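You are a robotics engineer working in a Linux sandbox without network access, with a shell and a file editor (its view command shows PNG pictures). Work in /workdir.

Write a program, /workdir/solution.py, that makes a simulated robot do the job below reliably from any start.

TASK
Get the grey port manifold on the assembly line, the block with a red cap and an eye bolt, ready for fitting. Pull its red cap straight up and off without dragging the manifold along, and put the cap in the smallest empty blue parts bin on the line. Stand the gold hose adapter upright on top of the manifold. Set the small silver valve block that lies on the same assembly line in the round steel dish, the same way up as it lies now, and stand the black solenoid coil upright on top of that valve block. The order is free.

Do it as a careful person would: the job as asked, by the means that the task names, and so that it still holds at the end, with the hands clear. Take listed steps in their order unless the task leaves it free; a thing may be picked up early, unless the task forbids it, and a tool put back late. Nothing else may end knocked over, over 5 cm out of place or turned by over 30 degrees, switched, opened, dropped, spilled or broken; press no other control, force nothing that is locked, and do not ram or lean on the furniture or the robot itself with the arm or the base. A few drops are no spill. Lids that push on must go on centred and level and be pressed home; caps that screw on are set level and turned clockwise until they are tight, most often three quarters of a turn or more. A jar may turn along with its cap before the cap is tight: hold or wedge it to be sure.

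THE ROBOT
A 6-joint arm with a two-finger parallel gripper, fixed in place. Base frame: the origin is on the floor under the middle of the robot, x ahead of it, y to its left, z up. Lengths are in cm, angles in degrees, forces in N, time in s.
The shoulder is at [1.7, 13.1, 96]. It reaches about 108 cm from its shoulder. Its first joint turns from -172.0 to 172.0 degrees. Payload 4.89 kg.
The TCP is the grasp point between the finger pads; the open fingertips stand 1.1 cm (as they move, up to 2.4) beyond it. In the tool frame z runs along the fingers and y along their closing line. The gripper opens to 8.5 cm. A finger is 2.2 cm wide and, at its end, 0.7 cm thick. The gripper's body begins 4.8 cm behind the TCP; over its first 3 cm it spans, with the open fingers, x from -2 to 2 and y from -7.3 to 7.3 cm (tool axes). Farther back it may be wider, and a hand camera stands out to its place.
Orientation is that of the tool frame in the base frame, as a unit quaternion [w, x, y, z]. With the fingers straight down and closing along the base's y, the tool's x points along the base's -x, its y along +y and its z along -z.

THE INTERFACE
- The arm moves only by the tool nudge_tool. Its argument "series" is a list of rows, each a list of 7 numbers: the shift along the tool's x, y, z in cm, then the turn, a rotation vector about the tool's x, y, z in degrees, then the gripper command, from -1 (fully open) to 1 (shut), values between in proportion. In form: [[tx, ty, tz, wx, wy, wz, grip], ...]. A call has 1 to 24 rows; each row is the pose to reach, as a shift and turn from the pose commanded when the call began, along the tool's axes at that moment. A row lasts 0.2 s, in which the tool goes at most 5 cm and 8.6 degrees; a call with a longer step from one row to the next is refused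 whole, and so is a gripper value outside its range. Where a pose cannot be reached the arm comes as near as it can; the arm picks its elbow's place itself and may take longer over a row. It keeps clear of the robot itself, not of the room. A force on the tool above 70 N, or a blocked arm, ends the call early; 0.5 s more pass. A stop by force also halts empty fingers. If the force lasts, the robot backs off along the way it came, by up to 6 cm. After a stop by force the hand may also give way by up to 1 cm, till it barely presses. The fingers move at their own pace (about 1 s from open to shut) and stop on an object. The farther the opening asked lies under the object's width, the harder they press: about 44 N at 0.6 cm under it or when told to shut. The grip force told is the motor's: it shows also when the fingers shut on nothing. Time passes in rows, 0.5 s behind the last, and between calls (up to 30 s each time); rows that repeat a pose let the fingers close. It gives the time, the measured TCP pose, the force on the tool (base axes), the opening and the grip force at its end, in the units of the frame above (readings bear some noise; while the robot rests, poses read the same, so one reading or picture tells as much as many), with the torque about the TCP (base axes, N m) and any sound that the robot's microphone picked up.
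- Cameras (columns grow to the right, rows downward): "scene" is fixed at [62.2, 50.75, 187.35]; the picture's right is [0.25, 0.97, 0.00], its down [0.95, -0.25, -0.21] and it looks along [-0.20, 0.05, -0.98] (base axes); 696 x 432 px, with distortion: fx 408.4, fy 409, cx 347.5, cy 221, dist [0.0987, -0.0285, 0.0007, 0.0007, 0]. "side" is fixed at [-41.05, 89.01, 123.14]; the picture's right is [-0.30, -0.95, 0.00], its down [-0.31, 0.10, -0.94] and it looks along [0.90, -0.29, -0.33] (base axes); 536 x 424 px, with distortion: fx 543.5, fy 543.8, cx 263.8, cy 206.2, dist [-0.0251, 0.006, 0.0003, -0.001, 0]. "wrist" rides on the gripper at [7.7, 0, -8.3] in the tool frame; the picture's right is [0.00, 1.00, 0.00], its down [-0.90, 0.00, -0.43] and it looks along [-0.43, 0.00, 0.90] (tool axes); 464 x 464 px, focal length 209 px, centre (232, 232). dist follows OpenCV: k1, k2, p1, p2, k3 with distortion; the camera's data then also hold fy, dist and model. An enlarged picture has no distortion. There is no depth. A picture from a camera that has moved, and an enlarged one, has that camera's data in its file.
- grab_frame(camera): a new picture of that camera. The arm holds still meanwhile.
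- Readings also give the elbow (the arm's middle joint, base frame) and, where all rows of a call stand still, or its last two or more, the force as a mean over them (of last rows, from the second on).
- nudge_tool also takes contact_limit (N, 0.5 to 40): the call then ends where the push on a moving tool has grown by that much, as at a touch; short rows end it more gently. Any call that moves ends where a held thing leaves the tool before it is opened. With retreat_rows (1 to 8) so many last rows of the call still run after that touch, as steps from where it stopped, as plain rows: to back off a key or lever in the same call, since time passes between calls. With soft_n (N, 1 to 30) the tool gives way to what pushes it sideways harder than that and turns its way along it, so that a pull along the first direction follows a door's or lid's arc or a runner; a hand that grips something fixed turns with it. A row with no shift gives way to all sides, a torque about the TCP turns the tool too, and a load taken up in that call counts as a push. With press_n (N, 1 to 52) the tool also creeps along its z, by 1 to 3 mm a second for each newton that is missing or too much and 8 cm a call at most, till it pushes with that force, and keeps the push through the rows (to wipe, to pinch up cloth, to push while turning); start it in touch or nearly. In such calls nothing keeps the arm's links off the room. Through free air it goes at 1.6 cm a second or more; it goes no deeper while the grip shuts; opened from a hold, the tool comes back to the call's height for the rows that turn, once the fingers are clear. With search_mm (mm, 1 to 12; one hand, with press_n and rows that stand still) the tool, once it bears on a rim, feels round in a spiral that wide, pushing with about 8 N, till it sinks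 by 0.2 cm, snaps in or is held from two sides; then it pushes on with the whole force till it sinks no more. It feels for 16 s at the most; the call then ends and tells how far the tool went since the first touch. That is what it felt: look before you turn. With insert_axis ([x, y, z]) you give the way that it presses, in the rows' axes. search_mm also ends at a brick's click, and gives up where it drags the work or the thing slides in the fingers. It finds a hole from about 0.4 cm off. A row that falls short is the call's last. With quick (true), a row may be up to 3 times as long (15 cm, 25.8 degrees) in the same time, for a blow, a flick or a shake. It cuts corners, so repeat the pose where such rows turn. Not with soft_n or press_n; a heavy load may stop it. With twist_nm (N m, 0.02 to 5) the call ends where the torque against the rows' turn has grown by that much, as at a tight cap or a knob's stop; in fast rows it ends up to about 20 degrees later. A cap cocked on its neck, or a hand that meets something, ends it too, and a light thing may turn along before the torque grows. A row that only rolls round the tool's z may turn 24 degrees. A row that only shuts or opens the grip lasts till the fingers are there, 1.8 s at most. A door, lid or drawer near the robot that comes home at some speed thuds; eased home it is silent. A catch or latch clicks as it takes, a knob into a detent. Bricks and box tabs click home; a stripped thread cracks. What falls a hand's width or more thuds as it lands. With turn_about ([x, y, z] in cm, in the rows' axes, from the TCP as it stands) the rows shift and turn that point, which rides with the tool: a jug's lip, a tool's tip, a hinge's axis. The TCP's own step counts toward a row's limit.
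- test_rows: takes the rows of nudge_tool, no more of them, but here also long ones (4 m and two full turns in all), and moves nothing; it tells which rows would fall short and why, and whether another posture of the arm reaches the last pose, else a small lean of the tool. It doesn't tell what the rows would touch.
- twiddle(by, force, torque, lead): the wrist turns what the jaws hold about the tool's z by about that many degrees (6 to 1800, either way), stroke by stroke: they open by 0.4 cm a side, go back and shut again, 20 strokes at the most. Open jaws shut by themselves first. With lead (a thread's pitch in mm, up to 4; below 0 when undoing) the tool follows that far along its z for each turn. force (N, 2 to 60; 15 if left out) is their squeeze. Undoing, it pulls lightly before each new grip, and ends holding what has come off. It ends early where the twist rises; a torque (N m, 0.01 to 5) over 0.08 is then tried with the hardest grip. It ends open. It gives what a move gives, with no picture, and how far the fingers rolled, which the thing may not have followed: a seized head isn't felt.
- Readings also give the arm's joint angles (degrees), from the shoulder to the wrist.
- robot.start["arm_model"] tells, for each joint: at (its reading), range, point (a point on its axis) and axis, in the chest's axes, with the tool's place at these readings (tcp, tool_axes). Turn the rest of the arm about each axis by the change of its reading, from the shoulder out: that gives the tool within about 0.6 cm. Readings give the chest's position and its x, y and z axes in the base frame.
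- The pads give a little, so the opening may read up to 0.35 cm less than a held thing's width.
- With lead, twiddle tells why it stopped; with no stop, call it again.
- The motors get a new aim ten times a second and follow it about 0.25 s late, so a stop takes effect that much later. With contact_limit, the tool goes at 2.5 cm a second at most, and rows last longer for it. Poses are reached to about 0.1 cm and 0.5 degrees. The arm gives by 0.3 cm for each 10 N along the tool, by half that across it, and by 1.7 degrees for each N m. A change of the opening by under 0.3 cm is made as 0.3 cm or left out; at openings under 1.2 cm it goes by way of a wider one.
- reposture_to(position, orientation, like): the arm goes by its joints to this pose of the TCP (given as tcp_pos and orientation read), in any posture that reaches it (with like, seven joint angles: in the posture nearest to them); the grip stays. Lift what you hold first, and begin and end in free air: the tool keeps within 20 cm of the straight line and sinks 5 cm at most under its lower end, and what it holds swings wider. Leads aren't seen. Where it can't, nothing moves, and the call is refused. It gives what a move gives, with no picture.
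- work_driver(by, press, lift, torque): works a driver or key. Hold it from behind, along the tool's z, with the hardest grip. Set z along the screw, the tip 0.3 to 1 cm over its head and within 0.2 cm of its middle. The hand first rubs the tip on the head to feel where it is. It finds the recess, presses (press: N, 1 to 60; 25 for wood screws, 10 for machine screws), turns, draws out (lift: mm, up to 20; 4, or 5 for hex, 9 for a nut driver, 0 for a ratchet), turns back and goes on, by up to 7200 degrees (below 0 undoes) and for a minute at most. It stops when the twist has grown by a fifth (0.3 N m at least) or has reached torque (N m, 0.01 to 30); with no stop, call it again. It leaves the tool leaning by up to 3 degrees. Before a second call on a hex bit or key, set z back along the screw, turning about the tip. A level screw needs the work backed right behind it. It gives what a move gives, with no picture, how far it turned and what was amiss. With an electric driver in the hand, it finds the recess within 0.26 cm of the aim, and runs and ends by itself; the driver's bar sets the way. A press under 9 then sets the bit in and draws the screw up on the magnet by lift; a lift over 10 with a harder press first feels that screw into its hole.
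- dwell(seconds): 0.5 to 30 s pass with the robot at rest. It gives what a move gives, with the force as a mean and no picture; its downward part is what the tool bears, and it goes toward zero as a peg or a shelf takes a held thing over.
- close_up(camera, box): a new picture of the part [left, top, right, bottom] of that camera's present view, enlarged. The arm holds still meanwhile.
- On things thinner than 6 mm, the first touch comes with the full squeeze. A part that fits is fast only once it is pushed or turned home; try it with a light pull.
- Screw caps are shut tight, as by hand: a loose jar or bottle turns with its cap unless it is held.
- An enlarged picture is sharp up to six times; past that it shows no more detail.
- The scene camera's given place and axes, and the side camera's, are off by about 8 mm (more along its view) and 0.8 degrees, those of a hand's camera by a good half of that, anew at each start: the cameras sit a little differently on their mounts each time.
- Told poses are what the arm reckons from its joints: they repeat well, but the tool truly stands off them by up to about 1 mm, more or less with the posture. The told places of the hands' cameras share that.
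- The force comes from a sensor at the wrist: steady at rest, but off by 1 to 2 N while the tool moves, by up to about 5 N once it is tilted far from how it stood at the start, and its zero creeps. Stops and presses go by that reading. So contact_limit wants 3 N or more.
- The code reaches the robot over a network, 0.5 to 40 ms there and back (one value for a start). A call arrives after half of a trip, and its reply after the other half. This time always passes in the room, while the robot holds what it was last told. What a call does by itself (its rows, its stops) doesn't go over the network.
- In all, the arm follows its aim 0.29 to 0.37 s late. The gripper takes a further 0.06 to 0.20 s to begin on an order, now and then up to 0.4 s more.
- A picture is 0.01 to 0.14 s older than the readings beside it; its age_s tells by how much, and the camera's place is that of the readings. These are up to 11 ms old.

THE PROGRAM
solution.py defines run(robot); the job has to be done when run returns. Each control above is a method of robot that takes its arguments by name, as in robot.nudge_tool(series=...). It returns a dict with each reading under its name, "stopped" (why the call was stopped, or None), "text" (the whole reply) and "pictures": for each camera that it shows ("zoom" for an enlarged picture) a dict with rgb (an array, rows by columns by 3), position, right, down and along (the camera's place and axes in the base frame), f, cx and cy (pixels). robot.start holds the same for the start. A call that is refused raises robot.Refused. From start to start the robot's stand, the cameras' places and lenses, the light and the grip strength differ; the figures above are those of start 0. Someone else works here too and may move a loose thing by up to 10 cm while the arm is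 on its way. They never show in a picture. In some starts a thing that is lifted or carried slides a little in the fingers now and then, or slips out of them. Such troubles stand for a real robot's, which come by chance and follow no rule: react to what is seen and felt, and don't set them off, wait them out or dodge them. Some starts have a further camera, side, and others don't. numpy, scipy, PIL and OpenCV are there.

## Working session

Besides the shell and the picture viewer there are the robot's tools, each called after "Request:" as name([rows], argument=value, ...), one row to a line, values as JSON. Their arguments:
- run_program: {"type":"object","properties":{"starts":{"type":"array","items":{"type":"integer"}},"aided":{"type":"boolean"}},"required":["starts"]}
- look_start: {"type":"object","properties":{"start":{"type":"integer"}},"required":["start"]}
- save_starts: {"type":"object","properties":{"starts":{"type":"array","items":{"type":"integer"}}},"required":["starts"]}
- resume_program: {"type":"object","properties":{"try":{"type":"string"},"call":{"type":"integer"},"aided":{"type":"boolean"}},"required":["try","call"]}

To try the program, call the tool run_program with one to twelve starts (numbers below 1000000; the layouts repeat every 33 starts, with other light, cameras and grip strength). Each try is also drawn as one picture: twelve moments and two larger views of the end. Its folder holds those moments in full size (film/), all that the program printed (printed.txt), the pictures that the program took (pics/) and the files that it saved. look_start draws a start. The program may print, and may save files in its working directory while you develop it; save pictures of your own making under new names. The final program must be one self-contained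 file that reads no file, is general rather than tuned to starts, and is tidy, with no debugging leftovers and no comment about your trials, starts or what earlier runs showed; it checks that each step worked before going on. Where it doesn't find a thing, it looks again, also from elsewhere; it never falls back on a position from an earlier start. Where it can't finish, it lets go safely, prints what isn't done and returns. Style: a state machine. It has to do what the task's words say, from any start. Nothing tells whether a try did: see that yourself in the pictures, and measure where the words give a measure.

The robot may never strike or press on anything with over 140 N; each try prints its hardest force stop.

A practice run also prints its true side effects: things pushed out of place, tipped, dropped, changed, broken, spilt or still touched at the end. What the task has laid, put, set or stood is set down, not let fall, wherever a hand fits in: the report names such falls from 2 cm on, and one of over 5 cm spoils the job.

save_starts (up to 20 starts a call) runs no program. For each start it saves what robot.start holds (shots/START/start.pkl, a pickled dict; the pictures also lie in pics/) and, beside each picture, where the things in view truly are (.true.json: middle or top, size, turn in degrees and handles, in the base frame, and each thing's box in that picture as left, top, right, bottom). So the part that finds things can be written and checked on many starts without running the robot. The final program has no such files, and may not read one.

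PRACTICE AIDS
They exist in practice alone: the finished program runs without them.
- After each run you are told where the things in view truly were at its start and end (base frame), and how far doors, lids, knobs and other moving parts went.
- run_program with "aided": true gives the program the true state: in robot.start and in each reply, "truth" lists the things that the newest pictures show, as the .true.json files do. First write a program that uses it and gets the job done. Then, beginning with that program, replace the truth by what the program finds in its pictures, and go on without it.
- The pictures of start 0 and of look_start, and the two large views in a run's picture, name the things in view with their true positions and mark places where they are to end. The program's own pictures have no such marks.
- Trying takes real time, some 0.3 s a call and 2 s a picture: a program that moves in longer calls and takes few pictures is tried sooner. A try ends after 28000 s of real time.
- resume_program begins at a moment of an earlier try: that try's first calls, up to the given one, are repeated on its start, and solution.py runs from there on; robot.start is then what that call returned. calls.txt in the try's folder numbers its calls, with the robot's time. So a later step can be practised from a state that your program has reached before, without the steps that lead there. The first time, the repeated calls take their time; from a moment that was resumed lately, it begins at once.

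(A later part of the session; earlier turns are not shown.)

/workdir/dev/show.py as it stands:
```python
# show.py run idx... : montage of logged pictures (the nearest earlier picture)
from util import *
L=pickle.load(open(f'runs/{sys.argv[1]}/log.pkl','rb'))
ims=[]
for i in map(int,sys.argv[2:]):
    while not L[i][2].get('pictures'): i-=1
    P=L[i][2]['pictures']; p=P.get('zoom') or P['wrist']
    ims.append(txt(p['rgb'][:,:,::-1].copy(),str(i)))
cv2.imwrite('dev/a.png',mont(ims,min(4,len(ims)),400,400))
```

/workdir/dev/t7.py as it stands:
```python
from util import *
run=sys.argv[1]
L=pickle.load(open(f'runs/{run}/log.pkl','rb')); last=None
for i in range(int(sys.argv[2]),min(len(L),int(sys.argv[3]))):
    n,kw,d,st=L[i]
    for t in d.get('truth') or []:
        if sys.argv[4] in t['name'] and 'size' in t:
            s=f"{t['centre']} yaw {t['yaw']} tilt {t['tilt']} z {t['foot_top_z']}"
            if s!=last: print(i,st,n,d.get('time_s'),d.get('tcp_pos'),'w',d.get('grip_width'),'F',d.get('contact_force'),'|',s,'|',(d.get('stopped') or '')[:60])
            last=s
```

Request:
run_program(starts=[1,11,12,15], aided=true)

```text
start 1: the program ran to its end; ended at 273 s after 314 calls; force stops 0; side effects: parts dish was pushed out of place; picture: runs/015_start1/film.png
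truly, at the start (base frame, cm): port manifold middle [62.0, 10.0, 80.8], turned 0.0 degrees; port cap middle [65.0, 10.0, 84.7], turned 0.0 degrees; parts bin middle [76.5, 30.5, 81.0], turned 0.0 degrees; hose adapter middle [56.0, -5.0, 79.9], turned 0.0 degrees; valve block middle [79.3, -31.4, 80.5], turned 20.0 degrees; steel parts dish middle [56.0, -33.0, 80.1], turned 0.0 degrees; new solenoid coil middle [58.0, -16.6, 80.6], turned 0.0 degrees; assembly line stop button middle [36.5, -4.0, 76.5], slid to 0.0 (shut 0.0, open 1.0)
truly, at the end (base frame, cm): port manifold middle [62.0, 10.0, 80.8], turned 0.0 degrees; port cap middle [76.6, 30.3, 79.4], turned -15.0 degrees; parts bin middle [76.5, 30.5, 81.0], turned 0.0 degrees; hose adapter middle [64.4, 9.9, 85.5], turned 0.0 degrees; valve block middle [69.3, -41.7, 81.9], turned 30.0 degrees; steel parts dish middle [67.8, -39.5, 80.1], turned 3.0 degrees; new solenoid coil middle [58.0, -16.6, 80.6], turned 0.0 degrees; lifting eye bolt middle [58.7, 10.0, 85.6], turned 0.0 degrees; assembly line stop button middle [36.5, -4.0, 76.5], slid to 0.0 (shut 0.0, open 1.0)
truly, parts that move: assembly line stop button slides from 0 (shut) to 10 (open) mm: 0 at the start, 0 to 0 on the way, 0 at the end
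Setback in SET_DOWN: the valve block did not touch down where it should.
Setback in SET_DOWN: the valve block did not touch down where it should.
Setback in LOCATE: there is no way to take the valve block.
Setback in LOCATE: there is no way to take the valve block.
Setback in LOCATE: there is no way to take the valve block.
Not done: the valve block into the dish; the coil onto the valve block.

start 11: the program ran to its end; ended at 255 s after 296 calls; force stops 0; side effects: none; picture: runs/015_start11/film.png
truly, at the start (base frame, cm): port manifold middle [62.0, 20.0, 80.8], turned 0.0 degrees; port cap middle [65.0, 20.0, 84.7], turned 0.0 degrees; parts bin middle [76.5, 40.5, 81.0], turned 0.0 degrees; hose adapter middle [56.0, 5.0, 79.9], turned 0.0 degrees; valve block middle [79.3, -21.4, 80.5], turned 20.0 degrees; steel parts dish middle [56.0, -23.0, 80.1], turned 0.0 degrees; new solenoid coil middle [58.0, -6.6, 80.6], turned 0.0 degrees
truly, at the end (base frame, cm): port manifold middle [62.0, 20.0, 80.8], turned 0.0 degrees; port cap middle [76.4, 40.5, 79.4], turned -15.0 degrees; parts bin middle [76.5, 40.5, 81.0], turned 0.0 degrees; hose adapter middle [64.0, 20.0, 85.5], turned 1.0 degrees; valve block middle [55.9, -23.0, 81.9], turned 15.0 degrees; steel parts dish middle [56.0, -23.0, 80.1], turned 0.0 degrees; new solenoid coil middle [56.0, -23.6, 87.0], turned 15.0 degrees; ring spanner middle [71.8, -17.5, 78.5], turned 70.0 degrees
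truly, parts that move: assembly line stop button slides from 0 (shut) to 10 (open) mm: 0 at the start, 0 to 0 on the way, 0 at the end
All done.

start 12: the program ran to its end; ended at 295 s after 318 calls; force stops 0; side effects: new coil tipped; picture: runs/015_start12/film.png
truly, at the start (base frame, cm): port manifold middle [33.2, 61.5, 80.8], turned 45.0 degrees; port cap middle [35.4, 63.6, 84.7], turned 45.0 degrees; parts bin middle [29.0, 86.2, 81.0], turned 45.0 degrees; hose adapter middle [39.6, 46.7, 79.9], turned 45.0 degrees; valve block middle [74.8, 44.5, 80.5], turned 65.0 degrees; steel parts dish middle [59.4, 26.9, 80.1], turned 45.0 degrees; new solenoid coil middle [49.2, 39.9, 80.6], turned 45.0 degrees; lifting eye bolt middle [30.9, 59.2, 85.6], turned 45.0 degrees; assembly line stop button middle [25.1, 33.6, 76.5], slid to 0.0 (shut 0.0, open 1.0)
truly, at the end (base frame, cm): port manifold middle [33.2, 61.5, 80.8], turned 45.0 degrees; port cap middle [29.0, 86.2, 79.4], turned 30.0 degrees; parts bin middle [29.0, 86.3, 81.0], turned 45.0 degrees; hose adapter middle [34.9, 63.1, 85.5], turned 47.0 degrees; valve block middle [59.2, 26.8, 81.9], turned 60.0 degrees; steel parts dish middle [59.4, 26.9, 80.1], turned 45.0 degrees; new solenoid coil middle [53.9, 43.7, 80.2], turned 144.0 degrees; ring spanner middle [66.7, 41.9, 78.5], turned 115.0 degrees
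truly, parts that move: assembly line stop button slides from 0 (shut) to 10 (open) mm: 0 at the start, 0 to 0 on the way, 0 at the end
Setback in CARRY: it slipped out of the fingers.
Setback in LOCATE: there is no way to take the solenoid coil.
Setback in LOCATE: there is no way to take the solenoid coil.
Setback in LOCATE: there is no way to take the solenoid coil.
Setback in LOCATE: there is no way to take the solenoid coil.
Not done: the coil onto the valve block.

start 15: the program ran to its end; ended at 240 s after 288 calls; force stops 0; side effects: none; picture: runs/015_start15/film.png
truly, at the start (base frame, cm): port manifold middle [33.2, 61.5, 80.8], turned 45.0 degrees; port cap middle [35.4, 63.6, 84.7], turned 45.0 degrees; parts bin middle [29.0, 86.2, 81.0], turned 45.0 degrees; hose adapter middle [39.6, 46.7, 79.9], turned 45.0 degrees; valve block middle [74.8, 44.5, 80.5], turned 65.0 degrees; steel parts dish middle [59.4, 26.9, 80.1], turned 45.0 degrees; new solenoid coil middle [49.2, 39.9, 80.6], turned 45.0 degrees; lifting eye bolt middle [30.9, 59.2, 85.6], turned 45.0 degrees; assembly line stop button middle [25.1, 33.6, 76.5], slid to 0.0 (shut 0.0, open 1.0)
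truly, at the end (base frame, cm): port manifold middle [33.2, 61.5, 80.8], turned 45.0 degrees; port cap middle [28.8, 86.1, 79.4], turned 30.0 degrees; parts bin middle [29.0, 86.3, 81.0], turned 45.0 degrees; hose adapter middle [34.7, 63.1, 85.5], turned 50.0 degrees; valve block middle [59.2, 26.7, 81.9], turned 60.0 degrees; steel parts dish middle [59.4, 26.8, 80.1], turned 45.0 degrees; new solenoid coil middle [59.6, 26.5, 87.0], turned 59.0 degrees; ring spanner middle [66.7, 41.9, 78.5], turned 115.0 degrees
truly, parts that move: assembly line stop button slides from 0 (shut) to 10 (open) mm: 0 at the start, 0 to 0 on the way, 0 at the end
All done.
```

```bash
cd /workdir; export PYTHONPATH=/workdir/dev:$PYTHONPATH; awk '/locate valve block/{f=1} f' runs/015_start1/events.txt | head -36 | cut -c1-190; python3 dev/t7.py 015_start1 0 999 'valve block' | cut -c1-200
```

```text
[205] t=163.3 cpu=27 locate valve block tcp [ 58.85   9.97 101.04] ang [-0. 10.  0.] w 8.48 F [ 0.4 -0.8  0.7]
    fit[209] steel dish v1 s 1.00 sh 1.00 ev 113 at [ 55.82 -33.08  77.95] yaw -0 tilt 0 err [-0.18 -0.08 -0.08] dyaw -0 ttilt 0
    fit[213] valve block v1 s 0.92 sh 1.00 ev 124 at [ 79.26 -31.5   77.95] yaw 20 tilt 0 err [-0.04 -0.1  -0.05] dyaw -0 ttilt 0
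    fit[213] valve block v1 s 0.91 sh 1.00 ev 101 at [ 79.26 -31.5   77.95] yaw -160 tilt 0 err [-0.04 -0.1  -0.05] dyaw 180 ttilt 0
[215] t=169.7 cpu=28 approach valve block tcp [ 70.24 -31.51  97.76] ang [-1. 10.  0.] w 8.48 F [ 0.2 -0.8  1.2]
    fit[219] valve block v1 s 1.00 sh 1.00 ev 134 at [ 79.26 -31.44  77.95] yaw 20 tilt 0 err [-0.04 -0.04 -0.05] dyaw -0 ttilt 0
    fit[221] valve block v1 s 0.99 sh 1.00 ev 134 at [ 79.38 -31.4   77.95] yaw 20 tilt 0 err [ 0.08 -0.   -0.05] dyaw -0 ttilt 0
    fit[223] valve block v1 s 0.96 sh 1.00 ev 57 at [ 79.21 -31.44  77.98] yaw 20 tilt 0 err [-0.09 -0.04 -0.02] dyaw -0 ttilt 0
[223] t=179.5 cpu=28 grip valve block tcp [ 79.18 -31.46  81.16] ang [20. 45.  0.] w 7.79 F [ 0.7 -1.6  2.4]
[224] t=181.4 cpu=28 lift valve block tcp [ 79.17 -31.45  81.17] ang [20. 45. -0.] w 5.75 F [-2.3 -1.5  2.2]
[225] t=183.5 cpu=28 carry valve block tcp [ 79.19 -31.44  82.86] ang [20. 45. -0.] w 5.25 F [ 0.5 -1.2 -8. ]
    rate[231] carry steel dish s 0.93 sh 0.77 err [-0.18 -0.08 -0.08] dyaw -0 ttilt 0
[231] t=187.5 cpu=28 set_down valve block tcp [ 55.52 -33.2   87.52] ang [15. 45. -0.] w 5.0 F [ 0.4 -1.4 -8.1]
    fit[232] valve block v1 s 0.00 sh 0.94 ev -61 at [ 55.91 -33.12  83.97] yaw 15 tilt 0 err [-0.07 -0.01  1.97] dyaw 0 ttilt 0
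    rate[232] set_down valve block s 0.00 sh 0.89 err [-0.27 -0.05  2.3 ] dyaw 0 ttilt 0
  [234] stop: stopped in row 7: the force on the tool changed by as much as was aske tcp [55.57, -33.09, 84.9] F [1.0, -1.8, -8.0]
  [235] stop: stopped in row 2: the force on the tool changed by as much as was aske tcp [55.65, -33.15, 84.88] F [1.4, -1.9, -7.8]
  [236] stop: stopped in row 2: the force on the tool changed by as much as was aske tcp [55.61, -33.18, 84.88] F [1.0, -1.2, -8.1]
  [237] stop: stopped in row 2: the force on the tool changed by as much as was aske tcp [55.61, -33.16, 84.87] F [0.3, -1.2, -5.4]
  !! Trouble('the valve block did not touch down where it should')
[237] t=193.3 cpu=28 recover valve block tcp [ 55.61 -33.16  84.87] ang [15. 45.  0.] w 5.0 F [ 0.3 -1.2 -5.4]
[239] t=197.0 cpu=29 carry valve block tcp [ 55.6  -33.15  87.56] ang [15. 45. -0.] w 5.0 F [ 0.6 -1.6 -8.8]
[245] t=201.1 cpu=29 set_down valve block tcp [ 68.9  -41.84  87.54] ang [30. 45.  0.] w 5.0 F [-1.6  0.  -7.5]
    fit[246] valve block v1 s 0.00 sh 0.91 ev -59 at [ 69.34 -41.6   84.38] yaw 30 tilt 5 err [-0.14 -0.11  2.27] dyaw -0 ttilt 1
    rate[246] set_down valve block s 0.00 sh 0.89 err [-0.21 -0.13  2.22] dyaw -0 ttilt 1
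  [249] stop: stopped in row 6: the force on the tool changed by as much as was aske tcp [68.78, -41.76, 85.72] F [-2.7, -0.3, -5.4]
  [250] stop: stopped in row 3: the force on the tool changed by as much as was aske tcp [68.87, -41.73, 85.41] F [-2.9, 0.2, -6.6]
  [251] stop: stopped in row 3: the force on the tool changed by as much as was aske tcp [68.91, -41.66, 84.95] F [-1.0, -1.8, -8.3]
  [252] stop: stopped in row 3: the force on the tool changed by as much as was aske tcp [68.92, -41.78, 84.91] F [-0.1, -0.4, -6.7]
  !! Trouble('the valve block did not touch down where it should')
[252] t=207.8 cpu=29 recover valve block tcp [ 68.92 -41.78  84.91] ang [29. 45.  0.] w 5.0 F [-0.1 -0.4 -6.7]
  [255] stop: stopped in row 7: the force on the tool changed by as much as was aske tcp [68.89, -41.89, 84.88] F [-0.1, -0.6, -7.2]
[257] t=219.4 cpu=29 locate valve block tcp [ 62.77 -45.4   91.92] ang [30. 45.  0.] w 6.89 F [ 0.6 -1.3  2.8]
    fit[262] steel dish v1 s 0.31 sh 1.00 ev -44 at [ 55.51 -33.11  77.95] yaw -0 tilt 0 err [-12.29   6.39  -0.08] dyaw -3 ttilt 0
    fit[266] steel dish v1 s 0.32 sh 1.00 ev -41 at [ 56.01 -32.9   77.95] yaw -0 tilt 0 err [-11.79   6.6   -0.08] dyaw -3 ttilt 0
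    fit[274] steel dish v2 s 0.88 sh 0.83 ev 176 at [ 67.83 -39.71  77.95] yaw -0 tilt 0 err [ 0.03 -0.21 -0.08] dyaw -3 ttilt 0
0  start 0.0 [40.26, -28.69, 113.15] w 8.53 F [0.0, 0.0, 0.0] | [79.3, -31.4, 80.5] yaw 20.0 tilt 0 z [78.0, 83.0] | 
225 lift nudge_tool 183.5 [79.19, -31.44, 82.86] w 5.25 F [0.5, -1.2, -8.0] | [79.6, -31.4, 81.6] yaw 19.0 tilt 2 z [79.0, 84.2] | 
227 carry test_rows None None w None F None | [79.6, -31.4, 81.6] yaw 19.0 tilt 2 z [78.9, 84.2] | 
230 carry nudge_tool 187.5 [55.52, -33.2, 87.52] w 5.0 F [0.4, -1.4, -8.1] | [56.0, -33.1, 84.5] yaw 15.0 tilt 0 z [82.0, 87.1] | 
233 set_down nudge_tool 188.4 [55.67, -33.2, 87.56] w 5.0 F [0.9, -1.3, -8.2] | [56.1, -33.1, 84.6] yaw 15.0 tilt 0 z [82.0, 87.1] | 
234 set_down nudge_tool 190.5 [55.57, -33.09, 84.9] w 5.0 F [1.0, -1.8, -8.0] | [56.1, -33.0, 81.9] yaw 15.0 tilt 0 z [79.4, 84.4] | stopped in row 7: the force on the tool changed by as much a
239 recover nudge_tool 197.0 [55.6, -33.15, 87.56] w 5.0 F [0.6, -1.6, -8.8] | [56.0, -33.1, 84.6] yaw 15.0 tilt 1 z [82.0, 87.1] | 
240 carry test_rows None None w None F None | [56.0, -33.0, 84.6] yaw 15.0 tilt 1 z [82.0, 87.1] | 
243 carry nudge_tool 199.4 [68.82, -41.69, 87.52] w 5.0 F [0.1, -1.1, -8.0] | [69.2, -41.5, 84.6] yaw 30.0 tilt 1 z [82.0, 87.1] | 
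244 carry nudge_tool 200.2 [68.96, -41.82, 87.58] w 5.0 F [-1.2, -0.7, -7.7] | [69.3, -41.6, 84.6] yaw 30.0 tilt 1 z [82.0, 87.2] | 
245 carry nudge_tool 201.1 [68.9, -41.84, 87.54] w 5.0 F [-1.6, 0.0, -7.5] | [69.3, -41.6, 84.6] yaw 30.0 tilt 1 z [82.0, 87.1] | 
247 set_down nudge_tool 202.0 [68.93, -41.77, 87.52] w 5.0 F [0.8, -1.7, -8.7] | [69.3, -41.6, 84.6] yaw 30.0 tilt 0 z [82.0, 87.1] | 
248 set_down nudge_tool 202.8 [68.91, -41.77, 87.49] w 5.0 F [0.5, -0.9, -8.1] | [69.3, -41.6, 84.5] yaw 30.0 tilt 1 z [82.0, 87.1] | 
249 set_down nudge_tool 204.6 [68.78, -41.76, 85.72] w 5.0 F [-2.7, -0.3, -5.4] | [69.2, -41.6, 82.8] yaw 30.0 tilt 1 z [80.2, 85.3] | stopped in row 6: the force on the tool changed by as much a
250 set_down nudge_tool 205.7 [68.87, -41.73, 85.41] w 5.0 F [-2.9, 0.2, -6.6] | [69.3, -41.5, 82.5] yaw 30.0 tilt 1 z [79.9, 85.0] | stopped in row 3: the force on the tool changed by as much a
251 set_down nudge_tool 206.8 [68.91, -41.66, 84.95] w 5.0 F [-1.0, -1.8, -8.3] | [69.3, -41.5, 82.0] yaw 30.0 tilt 1 z [79.5, 84.6] | stopped in row 3: the force on the tool changed by as much a
252 set_down nudge_tool 207.8 [68.92, -41.78, 84.91] w 5.0 F [-0.1, -0.4, -6.7] | [69.3, -41.6, 81.9] yaw 30.0 tilt 1 z [79.4, 84.5] | stopped in row 3: the force on the tool changed by as much a
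254 recover nudge_tool 211.6 [68.91, -41.84, 87.53] w 5.0 F [0.5, -1.2, -7.9] | [69.3, -41.6, 84.6] yaw 30.0 tilt 1 z [82.0, 87.1] | 
255 recover nudge_tool 213.6 [68.89, -41.89, 84.88] w 5.0 F [-0.1, -0.6, -7.2] | [69.3, -41.7, 81.9] yaw 30.0 tilt 0 z [79.4, 84.5] | stopped in row 7: the force on the tool changed by as much a
256 recover nudge_tool 214.8 [68.88, -41.84, 84.9] w 6.89 F [0.6, -1.9, 3.2] | [69.3, -41.7, 81.9] yaw 30.0 tilt 0 z [79.4, 84.4] | 
```

```bash
cd /workdir; export PYTHONPATH=/workdir/dev:$PYTHONPATH; python3 dev/t7.py 015_start12 0 999 'coil' | cut -c1-200;  awk '/carry solenoid coil/{f=1} f' runs/015_start12/events.txt | head -50 | cut -c1-190; grep -h "rate\[" runs/015_start*/events.txt | cut -c1-120
```

```text
0  start 0.0 [15.99, 58.07, 109.71] w 8.52 F [0.0, 0.0, 0.0] | [49.2, 39.9, 80.6] yaw 45.0 tilt 0 z [78.0, 83.2] | 
252 lift nudge_tool 225.0 [49.17, 39.8, 82.55] w 5.59 F [-0.1, -0.4, -4.3] | [49.3, 39.9, 82.3] yaw 45.0 tilt 0 z [79.7, 84.9] | 
255 carry nudge_tool 227.1 [52.62, 35.49, 89.39] w 0.56 F [-0.1, -0.6, -0.6] | [53.9, 43.7, 80.2] yaw 144.0 tilt 90 z [78.0, 82.4] | stopped in row 7: the held thing left the tool; the commande
[252] t=225.0 cpu=33 carry solenoid coil tcp [49.17 39.8  82.55] ang [46.  5. -0.] w 5.59 F [-0.1 -0.4 -4.3]
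  [255] stop: stopped in row 7: the held thing left the tool; the commanded pose is  tcp [52.62, 35.49, 89.39] F [-0.1, -0.6, -0.6]
  !! Trouble('it slipped out of the fingers')
[255] t=227.1 cpu=33 recover solenoid coil tcp [52.62 35.49 89.39] ang [50.  5.  0.] w 0.56 F [-0.1 -0.6 -0.6]
[257] t=234.4 cpu=33 locate solenoid coil tcp [52.15 34.79 99.36] ang [50.  5.  0.] w 0.0 F [ 0.  -1.1 -1. ]
    fit[262] valve block v1 s 0.98 sh 1.00 ev 137 at [59.15 26.68 79.24] yaw 59 tilt 0 err [-0.05 -0.12 -0.16] dyaw -1 ttilt 0
    fit[262] valve block v1 s 0.97 sh 1.00 ev 114 at [59.15 26.69 79.24] yaw -121 tilt 0 err [-0.05 -0.11 -0.16] dyaw 179 ttilt 0
    fit[270] solenoid coil v2 s 0.76 sh 1.00 ev 60 at [51.79 42.02 79.59] yaw 143 tilt 87 err [-0.53  0.42 -1.07] dyaw -1 ttilt 90
    fit[270] solenoid coil v2 s 0.26 sh 1.00 ev -54 at [51.47 41.47 81.19] yaw 139 tilt 90 err [-0.74 -0.26  0.39] dyaw -5 ttilt 90
    fit[270] solenoid coil v2 s 0.77 sh 1.00 ev 61 at [54.94 46.14 79.86] yaw -37 tilt 93 err [-0.53  0.42 -1.07] dyaw 179 ttilt 90
    fit[270] solenoid coil v2 s 0.26 sh 1.00 ev -55 at [54.85 45.42 81.19] yaw -41 tilt 90 err [-0.74 -0.26  0.39] dyaw 175 ttilt 90
    fit[270] solenoid coil v2 s 0.82 sh 1.00 ev 108 at [54.97 46.17 79.77] yaw -153 tilt 91 err [-0.03  0.04 -0.49] dyaw 63 ttilt 90
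    fit[270] solenoid coil v2 s 0.68 sh 1.00 ev 57 at [54.91 46.07 80.04] yaw 150 tilt 90 err [-0.07 -0.07 -0.16] dyaw 6 ttilt 90
    fit[270] solenoid coil v2 s 0.55 sh 1.00 ev 19 at [51.85 42.08 79.84] yaw -37 tilt 93 err [-0.45  0.46  0.1 ] dyaw 179 ttilt 90
    fit[270] solenoid coil v2 s 0.52 sh 1.00 ev 7 at [51.75 41.87 80.04] yaw -39 tilt 90 err [-0.51  0.19  0.44] dyaw 177 ttilt 90
    fit[270] solenoid coil v2 s 0.56 sh 1.00 ev 14 at [52.98 43.83 76.99] yaw 143 tilt 13 err [-0.14  0.98 -0.8 ] dyaw -1 ttilt 90
    fit[270] solenoid coil v2 s 0.54 sh 1.00 ev 9 at [53.   43.7  77.84] yaw 144 tilt 0 err [-0.55  0.49  0.24] dyaw 0 ttilt 90
    fit[270] solenoid coil v2 s 0.55 sh 1.00 ev 19 at [54.95 46.24 79.57] yaw 143 tilt 87 err [-0.45  0.46  0.1 ] dyaw -1 ttilt 90
    fit[270] solenoid coil v2 s 0.52 sh 1.00 ev 9 at [55.03 45.9  80.04] yaw 141 tilt 90 err [-0.51  0.19  0.44] dyaw -3 ttilt 90
    fit[270] solenoid coil v2 s 0.76 sh 1.00 ev 60 at [51.79 42.02 79.59] yaw 143 tilt 87 err [-0.53  0.42 -1.07] dyaw -1 ttilt 90
    fit[270] solenoid coil v2 s 0.27 sh 1.00 ev -53 at [51.47 41.47 81.19] yaw 139 tilt 90 err [-0.74 -0.26  0.39] dyaw -5 ttilt 90
    fit[270] solenoid coil v2 s 0.76 sh 1.00 ev 60 at [54.95 46.13 79.86] yaw -37 tilt 93 err [-0.53  0.42 -1.07] dyaw 179 ttilt 90
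    fit[270] solenoid coil v2 s 0.26 sh 1.00 ev -54 at [54.85 45.42 81.19] yaw -41 tilt 90 err [-0.74 -0.26  0.39] dyaw 175 ttilt 90
    fit[270] solenoid coil v2 s 0.64 sh 1.00 ev 39 at [51.79 42.02 79.58] yaw -96 tilt 87 err [-1.    0.74 -0.46] dyaw 120 ttilt 90
    fit[270] solenoid coil v2 s 0.55 sh 1.00 ev 13 at [51.73 41.88 80.04] yaw -122 tilt 90 err [-0.98  0.57 -0.16] dyaw 94 ttilt 90
    fit[270] solenoid coil v2 s 0.65 sh 1.00 ev 46 at [53.1  43.8  77.32] yaw 55 tilt 6 err [-0.12 -0.01 -0.3 ] dyaw -89 ttilt 90
    fit[270] solenoid coil v2 s 0.56 sh 1.00 ev 19 at [53.   43.74 77.84] yaw 57 tilt 0 err [-0.4  -0.28  0.24] dyaw -87 ttilt 90
    fit[270] solenoid coil v2 s 0.82 sh 1.00 ev 108 at [54.97 46.17 79.78] yaw -151 tilt 92 err [-0.04  0.04 -0.49] dyaw 65 ttilt 90
    fit[270] solenoid coil v2 s 0.68 sh 1.00 ev 58 at [54.91 46.07 80.04] yaw 150 tilt 90 err [-0.07 -0.07 -0.16] dyaw 6 ttilt 90
    fit[270] solenoid coil v2 s 0.56 sh 1.00 ev 14 at [52.98 43.83 76.99] yaw 143 tilt 13 err [-0.14  0.98 -0.8 ] dyaw -1 ttilt 90
    fit[270] solenoid coil v2 s 0.54 sh 1.00 ev 9 at [53.   43.7  77.84] yaw 144 tilt 0 err [-0.55  0.49  0.24] dyaw 0 ttilt 90
  !! Trouble('there is no way to take the solenoid coil')
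[270] t=245.9 cpu=41 recover solenoid coil tcp [ 52.68  32.45 102.54] ang [100.   5.  -0.] w 8.52 F [ 0.  -0.9 -0.5]
[271] t=253.7 cpu=41 locate solenoid coil tcp [ 52.67  32.46 102.54] ang [100.   5.  -0.] w 8.52 F [ 0.2 -1.  -0.1]
    fit[275] valve block v1 s 0.97 sh 1.00 ev 122 at [59.11 26.68 79.24] yaw 60 tilt 0 err [-0.09 -0.12 -0.16] dyaw -0 ttilt 0
    fit[275] valve block v1 s 0.96 sh 1.00 ev 98 at [59.11 26.69 79.24] yaw -120 tilt 0 err [-0.09 -0.11 -0.16] dyaw 180 ttilt 0
    fit[279] solenoid coil v1 s 0.95 sh 1.00 ev 65 at [51.85 41.97 79.64] yaw 29 tilt 88 err [ 0.   -0.03 -0.49] dyaw -115 ttilt 90
    fit[279] solenoid coil v1 s 0.24 sh 1.00 ev -34 at [55.77 42.7  79.64] yaw 131 tilt 88 err [-0.21  0.68 -0.49] dyaw -13 ttilt 90
    fit[279] solenoid coil v1 s 0.82 sh 1.00 ev 47 at [55.02 46.11 79.64] yaw -151 tilt 88 err [-0.94  0.72 -0.49] dyaw 65 ttilt 90
    fit[279] solenoid coil v1 s 0.40 sh 1.00 ev -17 at [52.03 45.72 79.64] yaw -62 tilt 88 err [-0.2  -0.06 -0.49] dyaw 154 ttilt 90
  !! Trouble('there is no way to take the solenoid coil')
[279] t=259.5 cpu=42 recover solenoid coil tcp [51.03 41.94 96.88] ang [45. 10.  0.] w 8.52 F [ 0.3 -1.5 -0.5]
[280] t=262.6 cpu=42 locate solenoid coil tcp [51.01 41.93 96.9 ] ang [45. 10.  0.] w 8.52 F [ 0.3 -1.5 -0.4]
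    fit[284] valve block v1 s 0.98 sh 1.00 ev 139 at [59.15 26.63 79.24] yaw 59 tilt 0 err [-0.05 -0.17 -0.16] dyaw -1 ttilt 0
    fit[284] valve block v1 s 0.97 sh 1.00 ev 114 at [59.16 26.64 79.24] yaw -121 tilt 0 err [-0.04 -0.16 -0.16] dyaw 179 ttilt 0
    fit[288] solenoid coil v1 s 0.97 sh 1.00 ev 67 at [51.84 42.01 79.64] yaw 29 tilt 88 err [-0.01  0.01 -0.49] dyaw -115 ttilt 90
    fit[288] solenoid coil v1 s 0.25 sh 1.00 ev -34 at [55.75 42.74 79.64] yaw 131 tilt 88 err [-0.23  0.71 -0.49] dyaw -13 ttilt 90
    fit[288] solenoid coil v1 s 0.81 sh 1.00 ev 46 at [55.   46.15 79.64] yaw -151 tilt 88 err [-0.96  0.75 -0.49] dyaw 65 ttilt 90
    fit[288] solenoid coil v1 s 0.40 sh 1.00 ev -17 at [52.02 45.75 79.64] yaw -62 tilt 88 err [-0.21 -0.03 -0.49] dyaw 154 ttilt 90
  !! Trouble('there is no way to take the solenoid coil')
    rate[158] carry parts bin s 0.92 sh 0.88 err [ 0.04 -0.1  -0.17] dyaw 90 ttilt 0
    rate[159] set_down red cap s 0.94 sh 0.93 err [-0.1  -0.03 -0.13] dyaw -0 ttilt 0
    rate[194] carry manifold s 0.95 sh 0.87 err [-0.04 -0.07 -0.05] dyaw -0 ttilt 0
    rate[195] set_down hose adapter s 0.99 sh 0.73 err [ 0.03 -0.03 -0.01] dyaw 60 ttilt 0
    rate[231] carry steel dish s 0.93 sh 0.77 err [-0.18 -0.08 -0.08] dyaw -0 ttilt 0
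    rate[232] set_down valve block s 0.00 sh 0.89 err [-0.27 -0.05  2.3 ] dyaw 0 ttilt 0
    rate[246] set_down valve block s 0.00 sh 0.89 err [-0.21 -0.13  2.22] dyaw -0 ttilt 1
    rate[148] carry parts bin s 1.00 sh 0.83 err [ 0.07 -0.06 -0.24] dyaw 90 ttilt 0
    rate[149] set_down red cap s 0.96 sh 0.91 err [ 0.18 -0.05 -0.2 ] dyaw 0 ttilt 0
    rate[184] carry manifold s 0.94 sh 0.90 err [ 0.01 -0.07 -0.12] dyaw 0 ttilt 0
    rate[185] set_down hose adapter s 0.76 sh 0.72 err [-0.05  0.02 -0.04] dyaw -1 ttilt 0
    rate[227] carry steel dish s 0.94 sh 0.79 err [-0.06 -0.08 -0.15] dyaw 0 ttilt 0
    rate[228] set_down valve block s 0.47 sh 0.90 err [ 0.12 -0.01  0.49] dyaw 0 ttilt 0
    rate[263] carry valve block s 0.99 sh 0.67 err [ 0.02 -0.07 -0.12] dyaw -0 ttilt 0
    rate[264] set_down solenoid coil s 0.65 sh 0.93 err [ 0.03 -0.05 -0.1 ] dyaw 1 ttilt 0
    rate[139] carry parts bin s 0.75 sh 0.88 err [ 0.06  0.07 -0.33] dyaw -0 ttilt 0
    rate[140] set_down red cap s 0.95 sh 0.91 err [ 0.07  0.08 -0.12] dyaw -0 ttilt 0
    rate[177] carry manifold s 0.87 sh 0.90 err [-0.   -0.08 -0.16] dyaw 0 ttilt 0
    rate[178] set_down hose adapter s 0.88 sh 0.72 err [-0.03 -0.05  0.04] dyaw -62 ttilt 0
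    rate[220] carry steel dish s 0.91 sh 0.80 err [-0.13 -0.18 -0.19] dyaw -45 ttilt 0
    rate[221] set_down valve block s 0.43 sh 0.90 err [-0.07 -0.01  0.45] dyaw -0 ttilt 0
    rate[145] carry parts bin s 0.87 sh 0.85 err [ 0.09 -0.15 -0.19] dyaw 90 ttilt 0
    rate[146] set_down red cap s 0.51 sh 0.91 err [-0.07 -0.12 -0.27] dyaw 0 ttilt 0
    rate[183] carry manifold s 0.94 sh 0.89 err [ 0.19 -0.11 -0.17] dyaw -0 ttilt 0
    rate[184] set_down hose adapter s 0.62 sh 0.72 err [ 0.02  0.02 -0.14] dyaw -6 ttilt 0
    rate[222] carry steel dish s 0.96 sh 0.88 err [ 0.01 -0.12 -0.2 ] dyaw -45 ttilt 0
    rate[223] set_down valve block s 0.55 sh 0.88 err [0.09 0.11 1.28] dyaw 1 ttilt 22
    rate[258] carry valve block s 0.85 sh 0.67 err [ 0.07 -0.07 -0.17] dyaw -0 ttilt 0
    rate[259] set_down solenoid coil s 0.33 sh 0.93 err [-0.06 -0.01 -0.15] dyaw 1 ttilt 1
```

```bash
cd /workdir; export PYTHONPATH=/workdir/dev:$PYTHONPATH; python3 dev/show.py 015_start12 266 270 279 288
```

```text
(no output)
```

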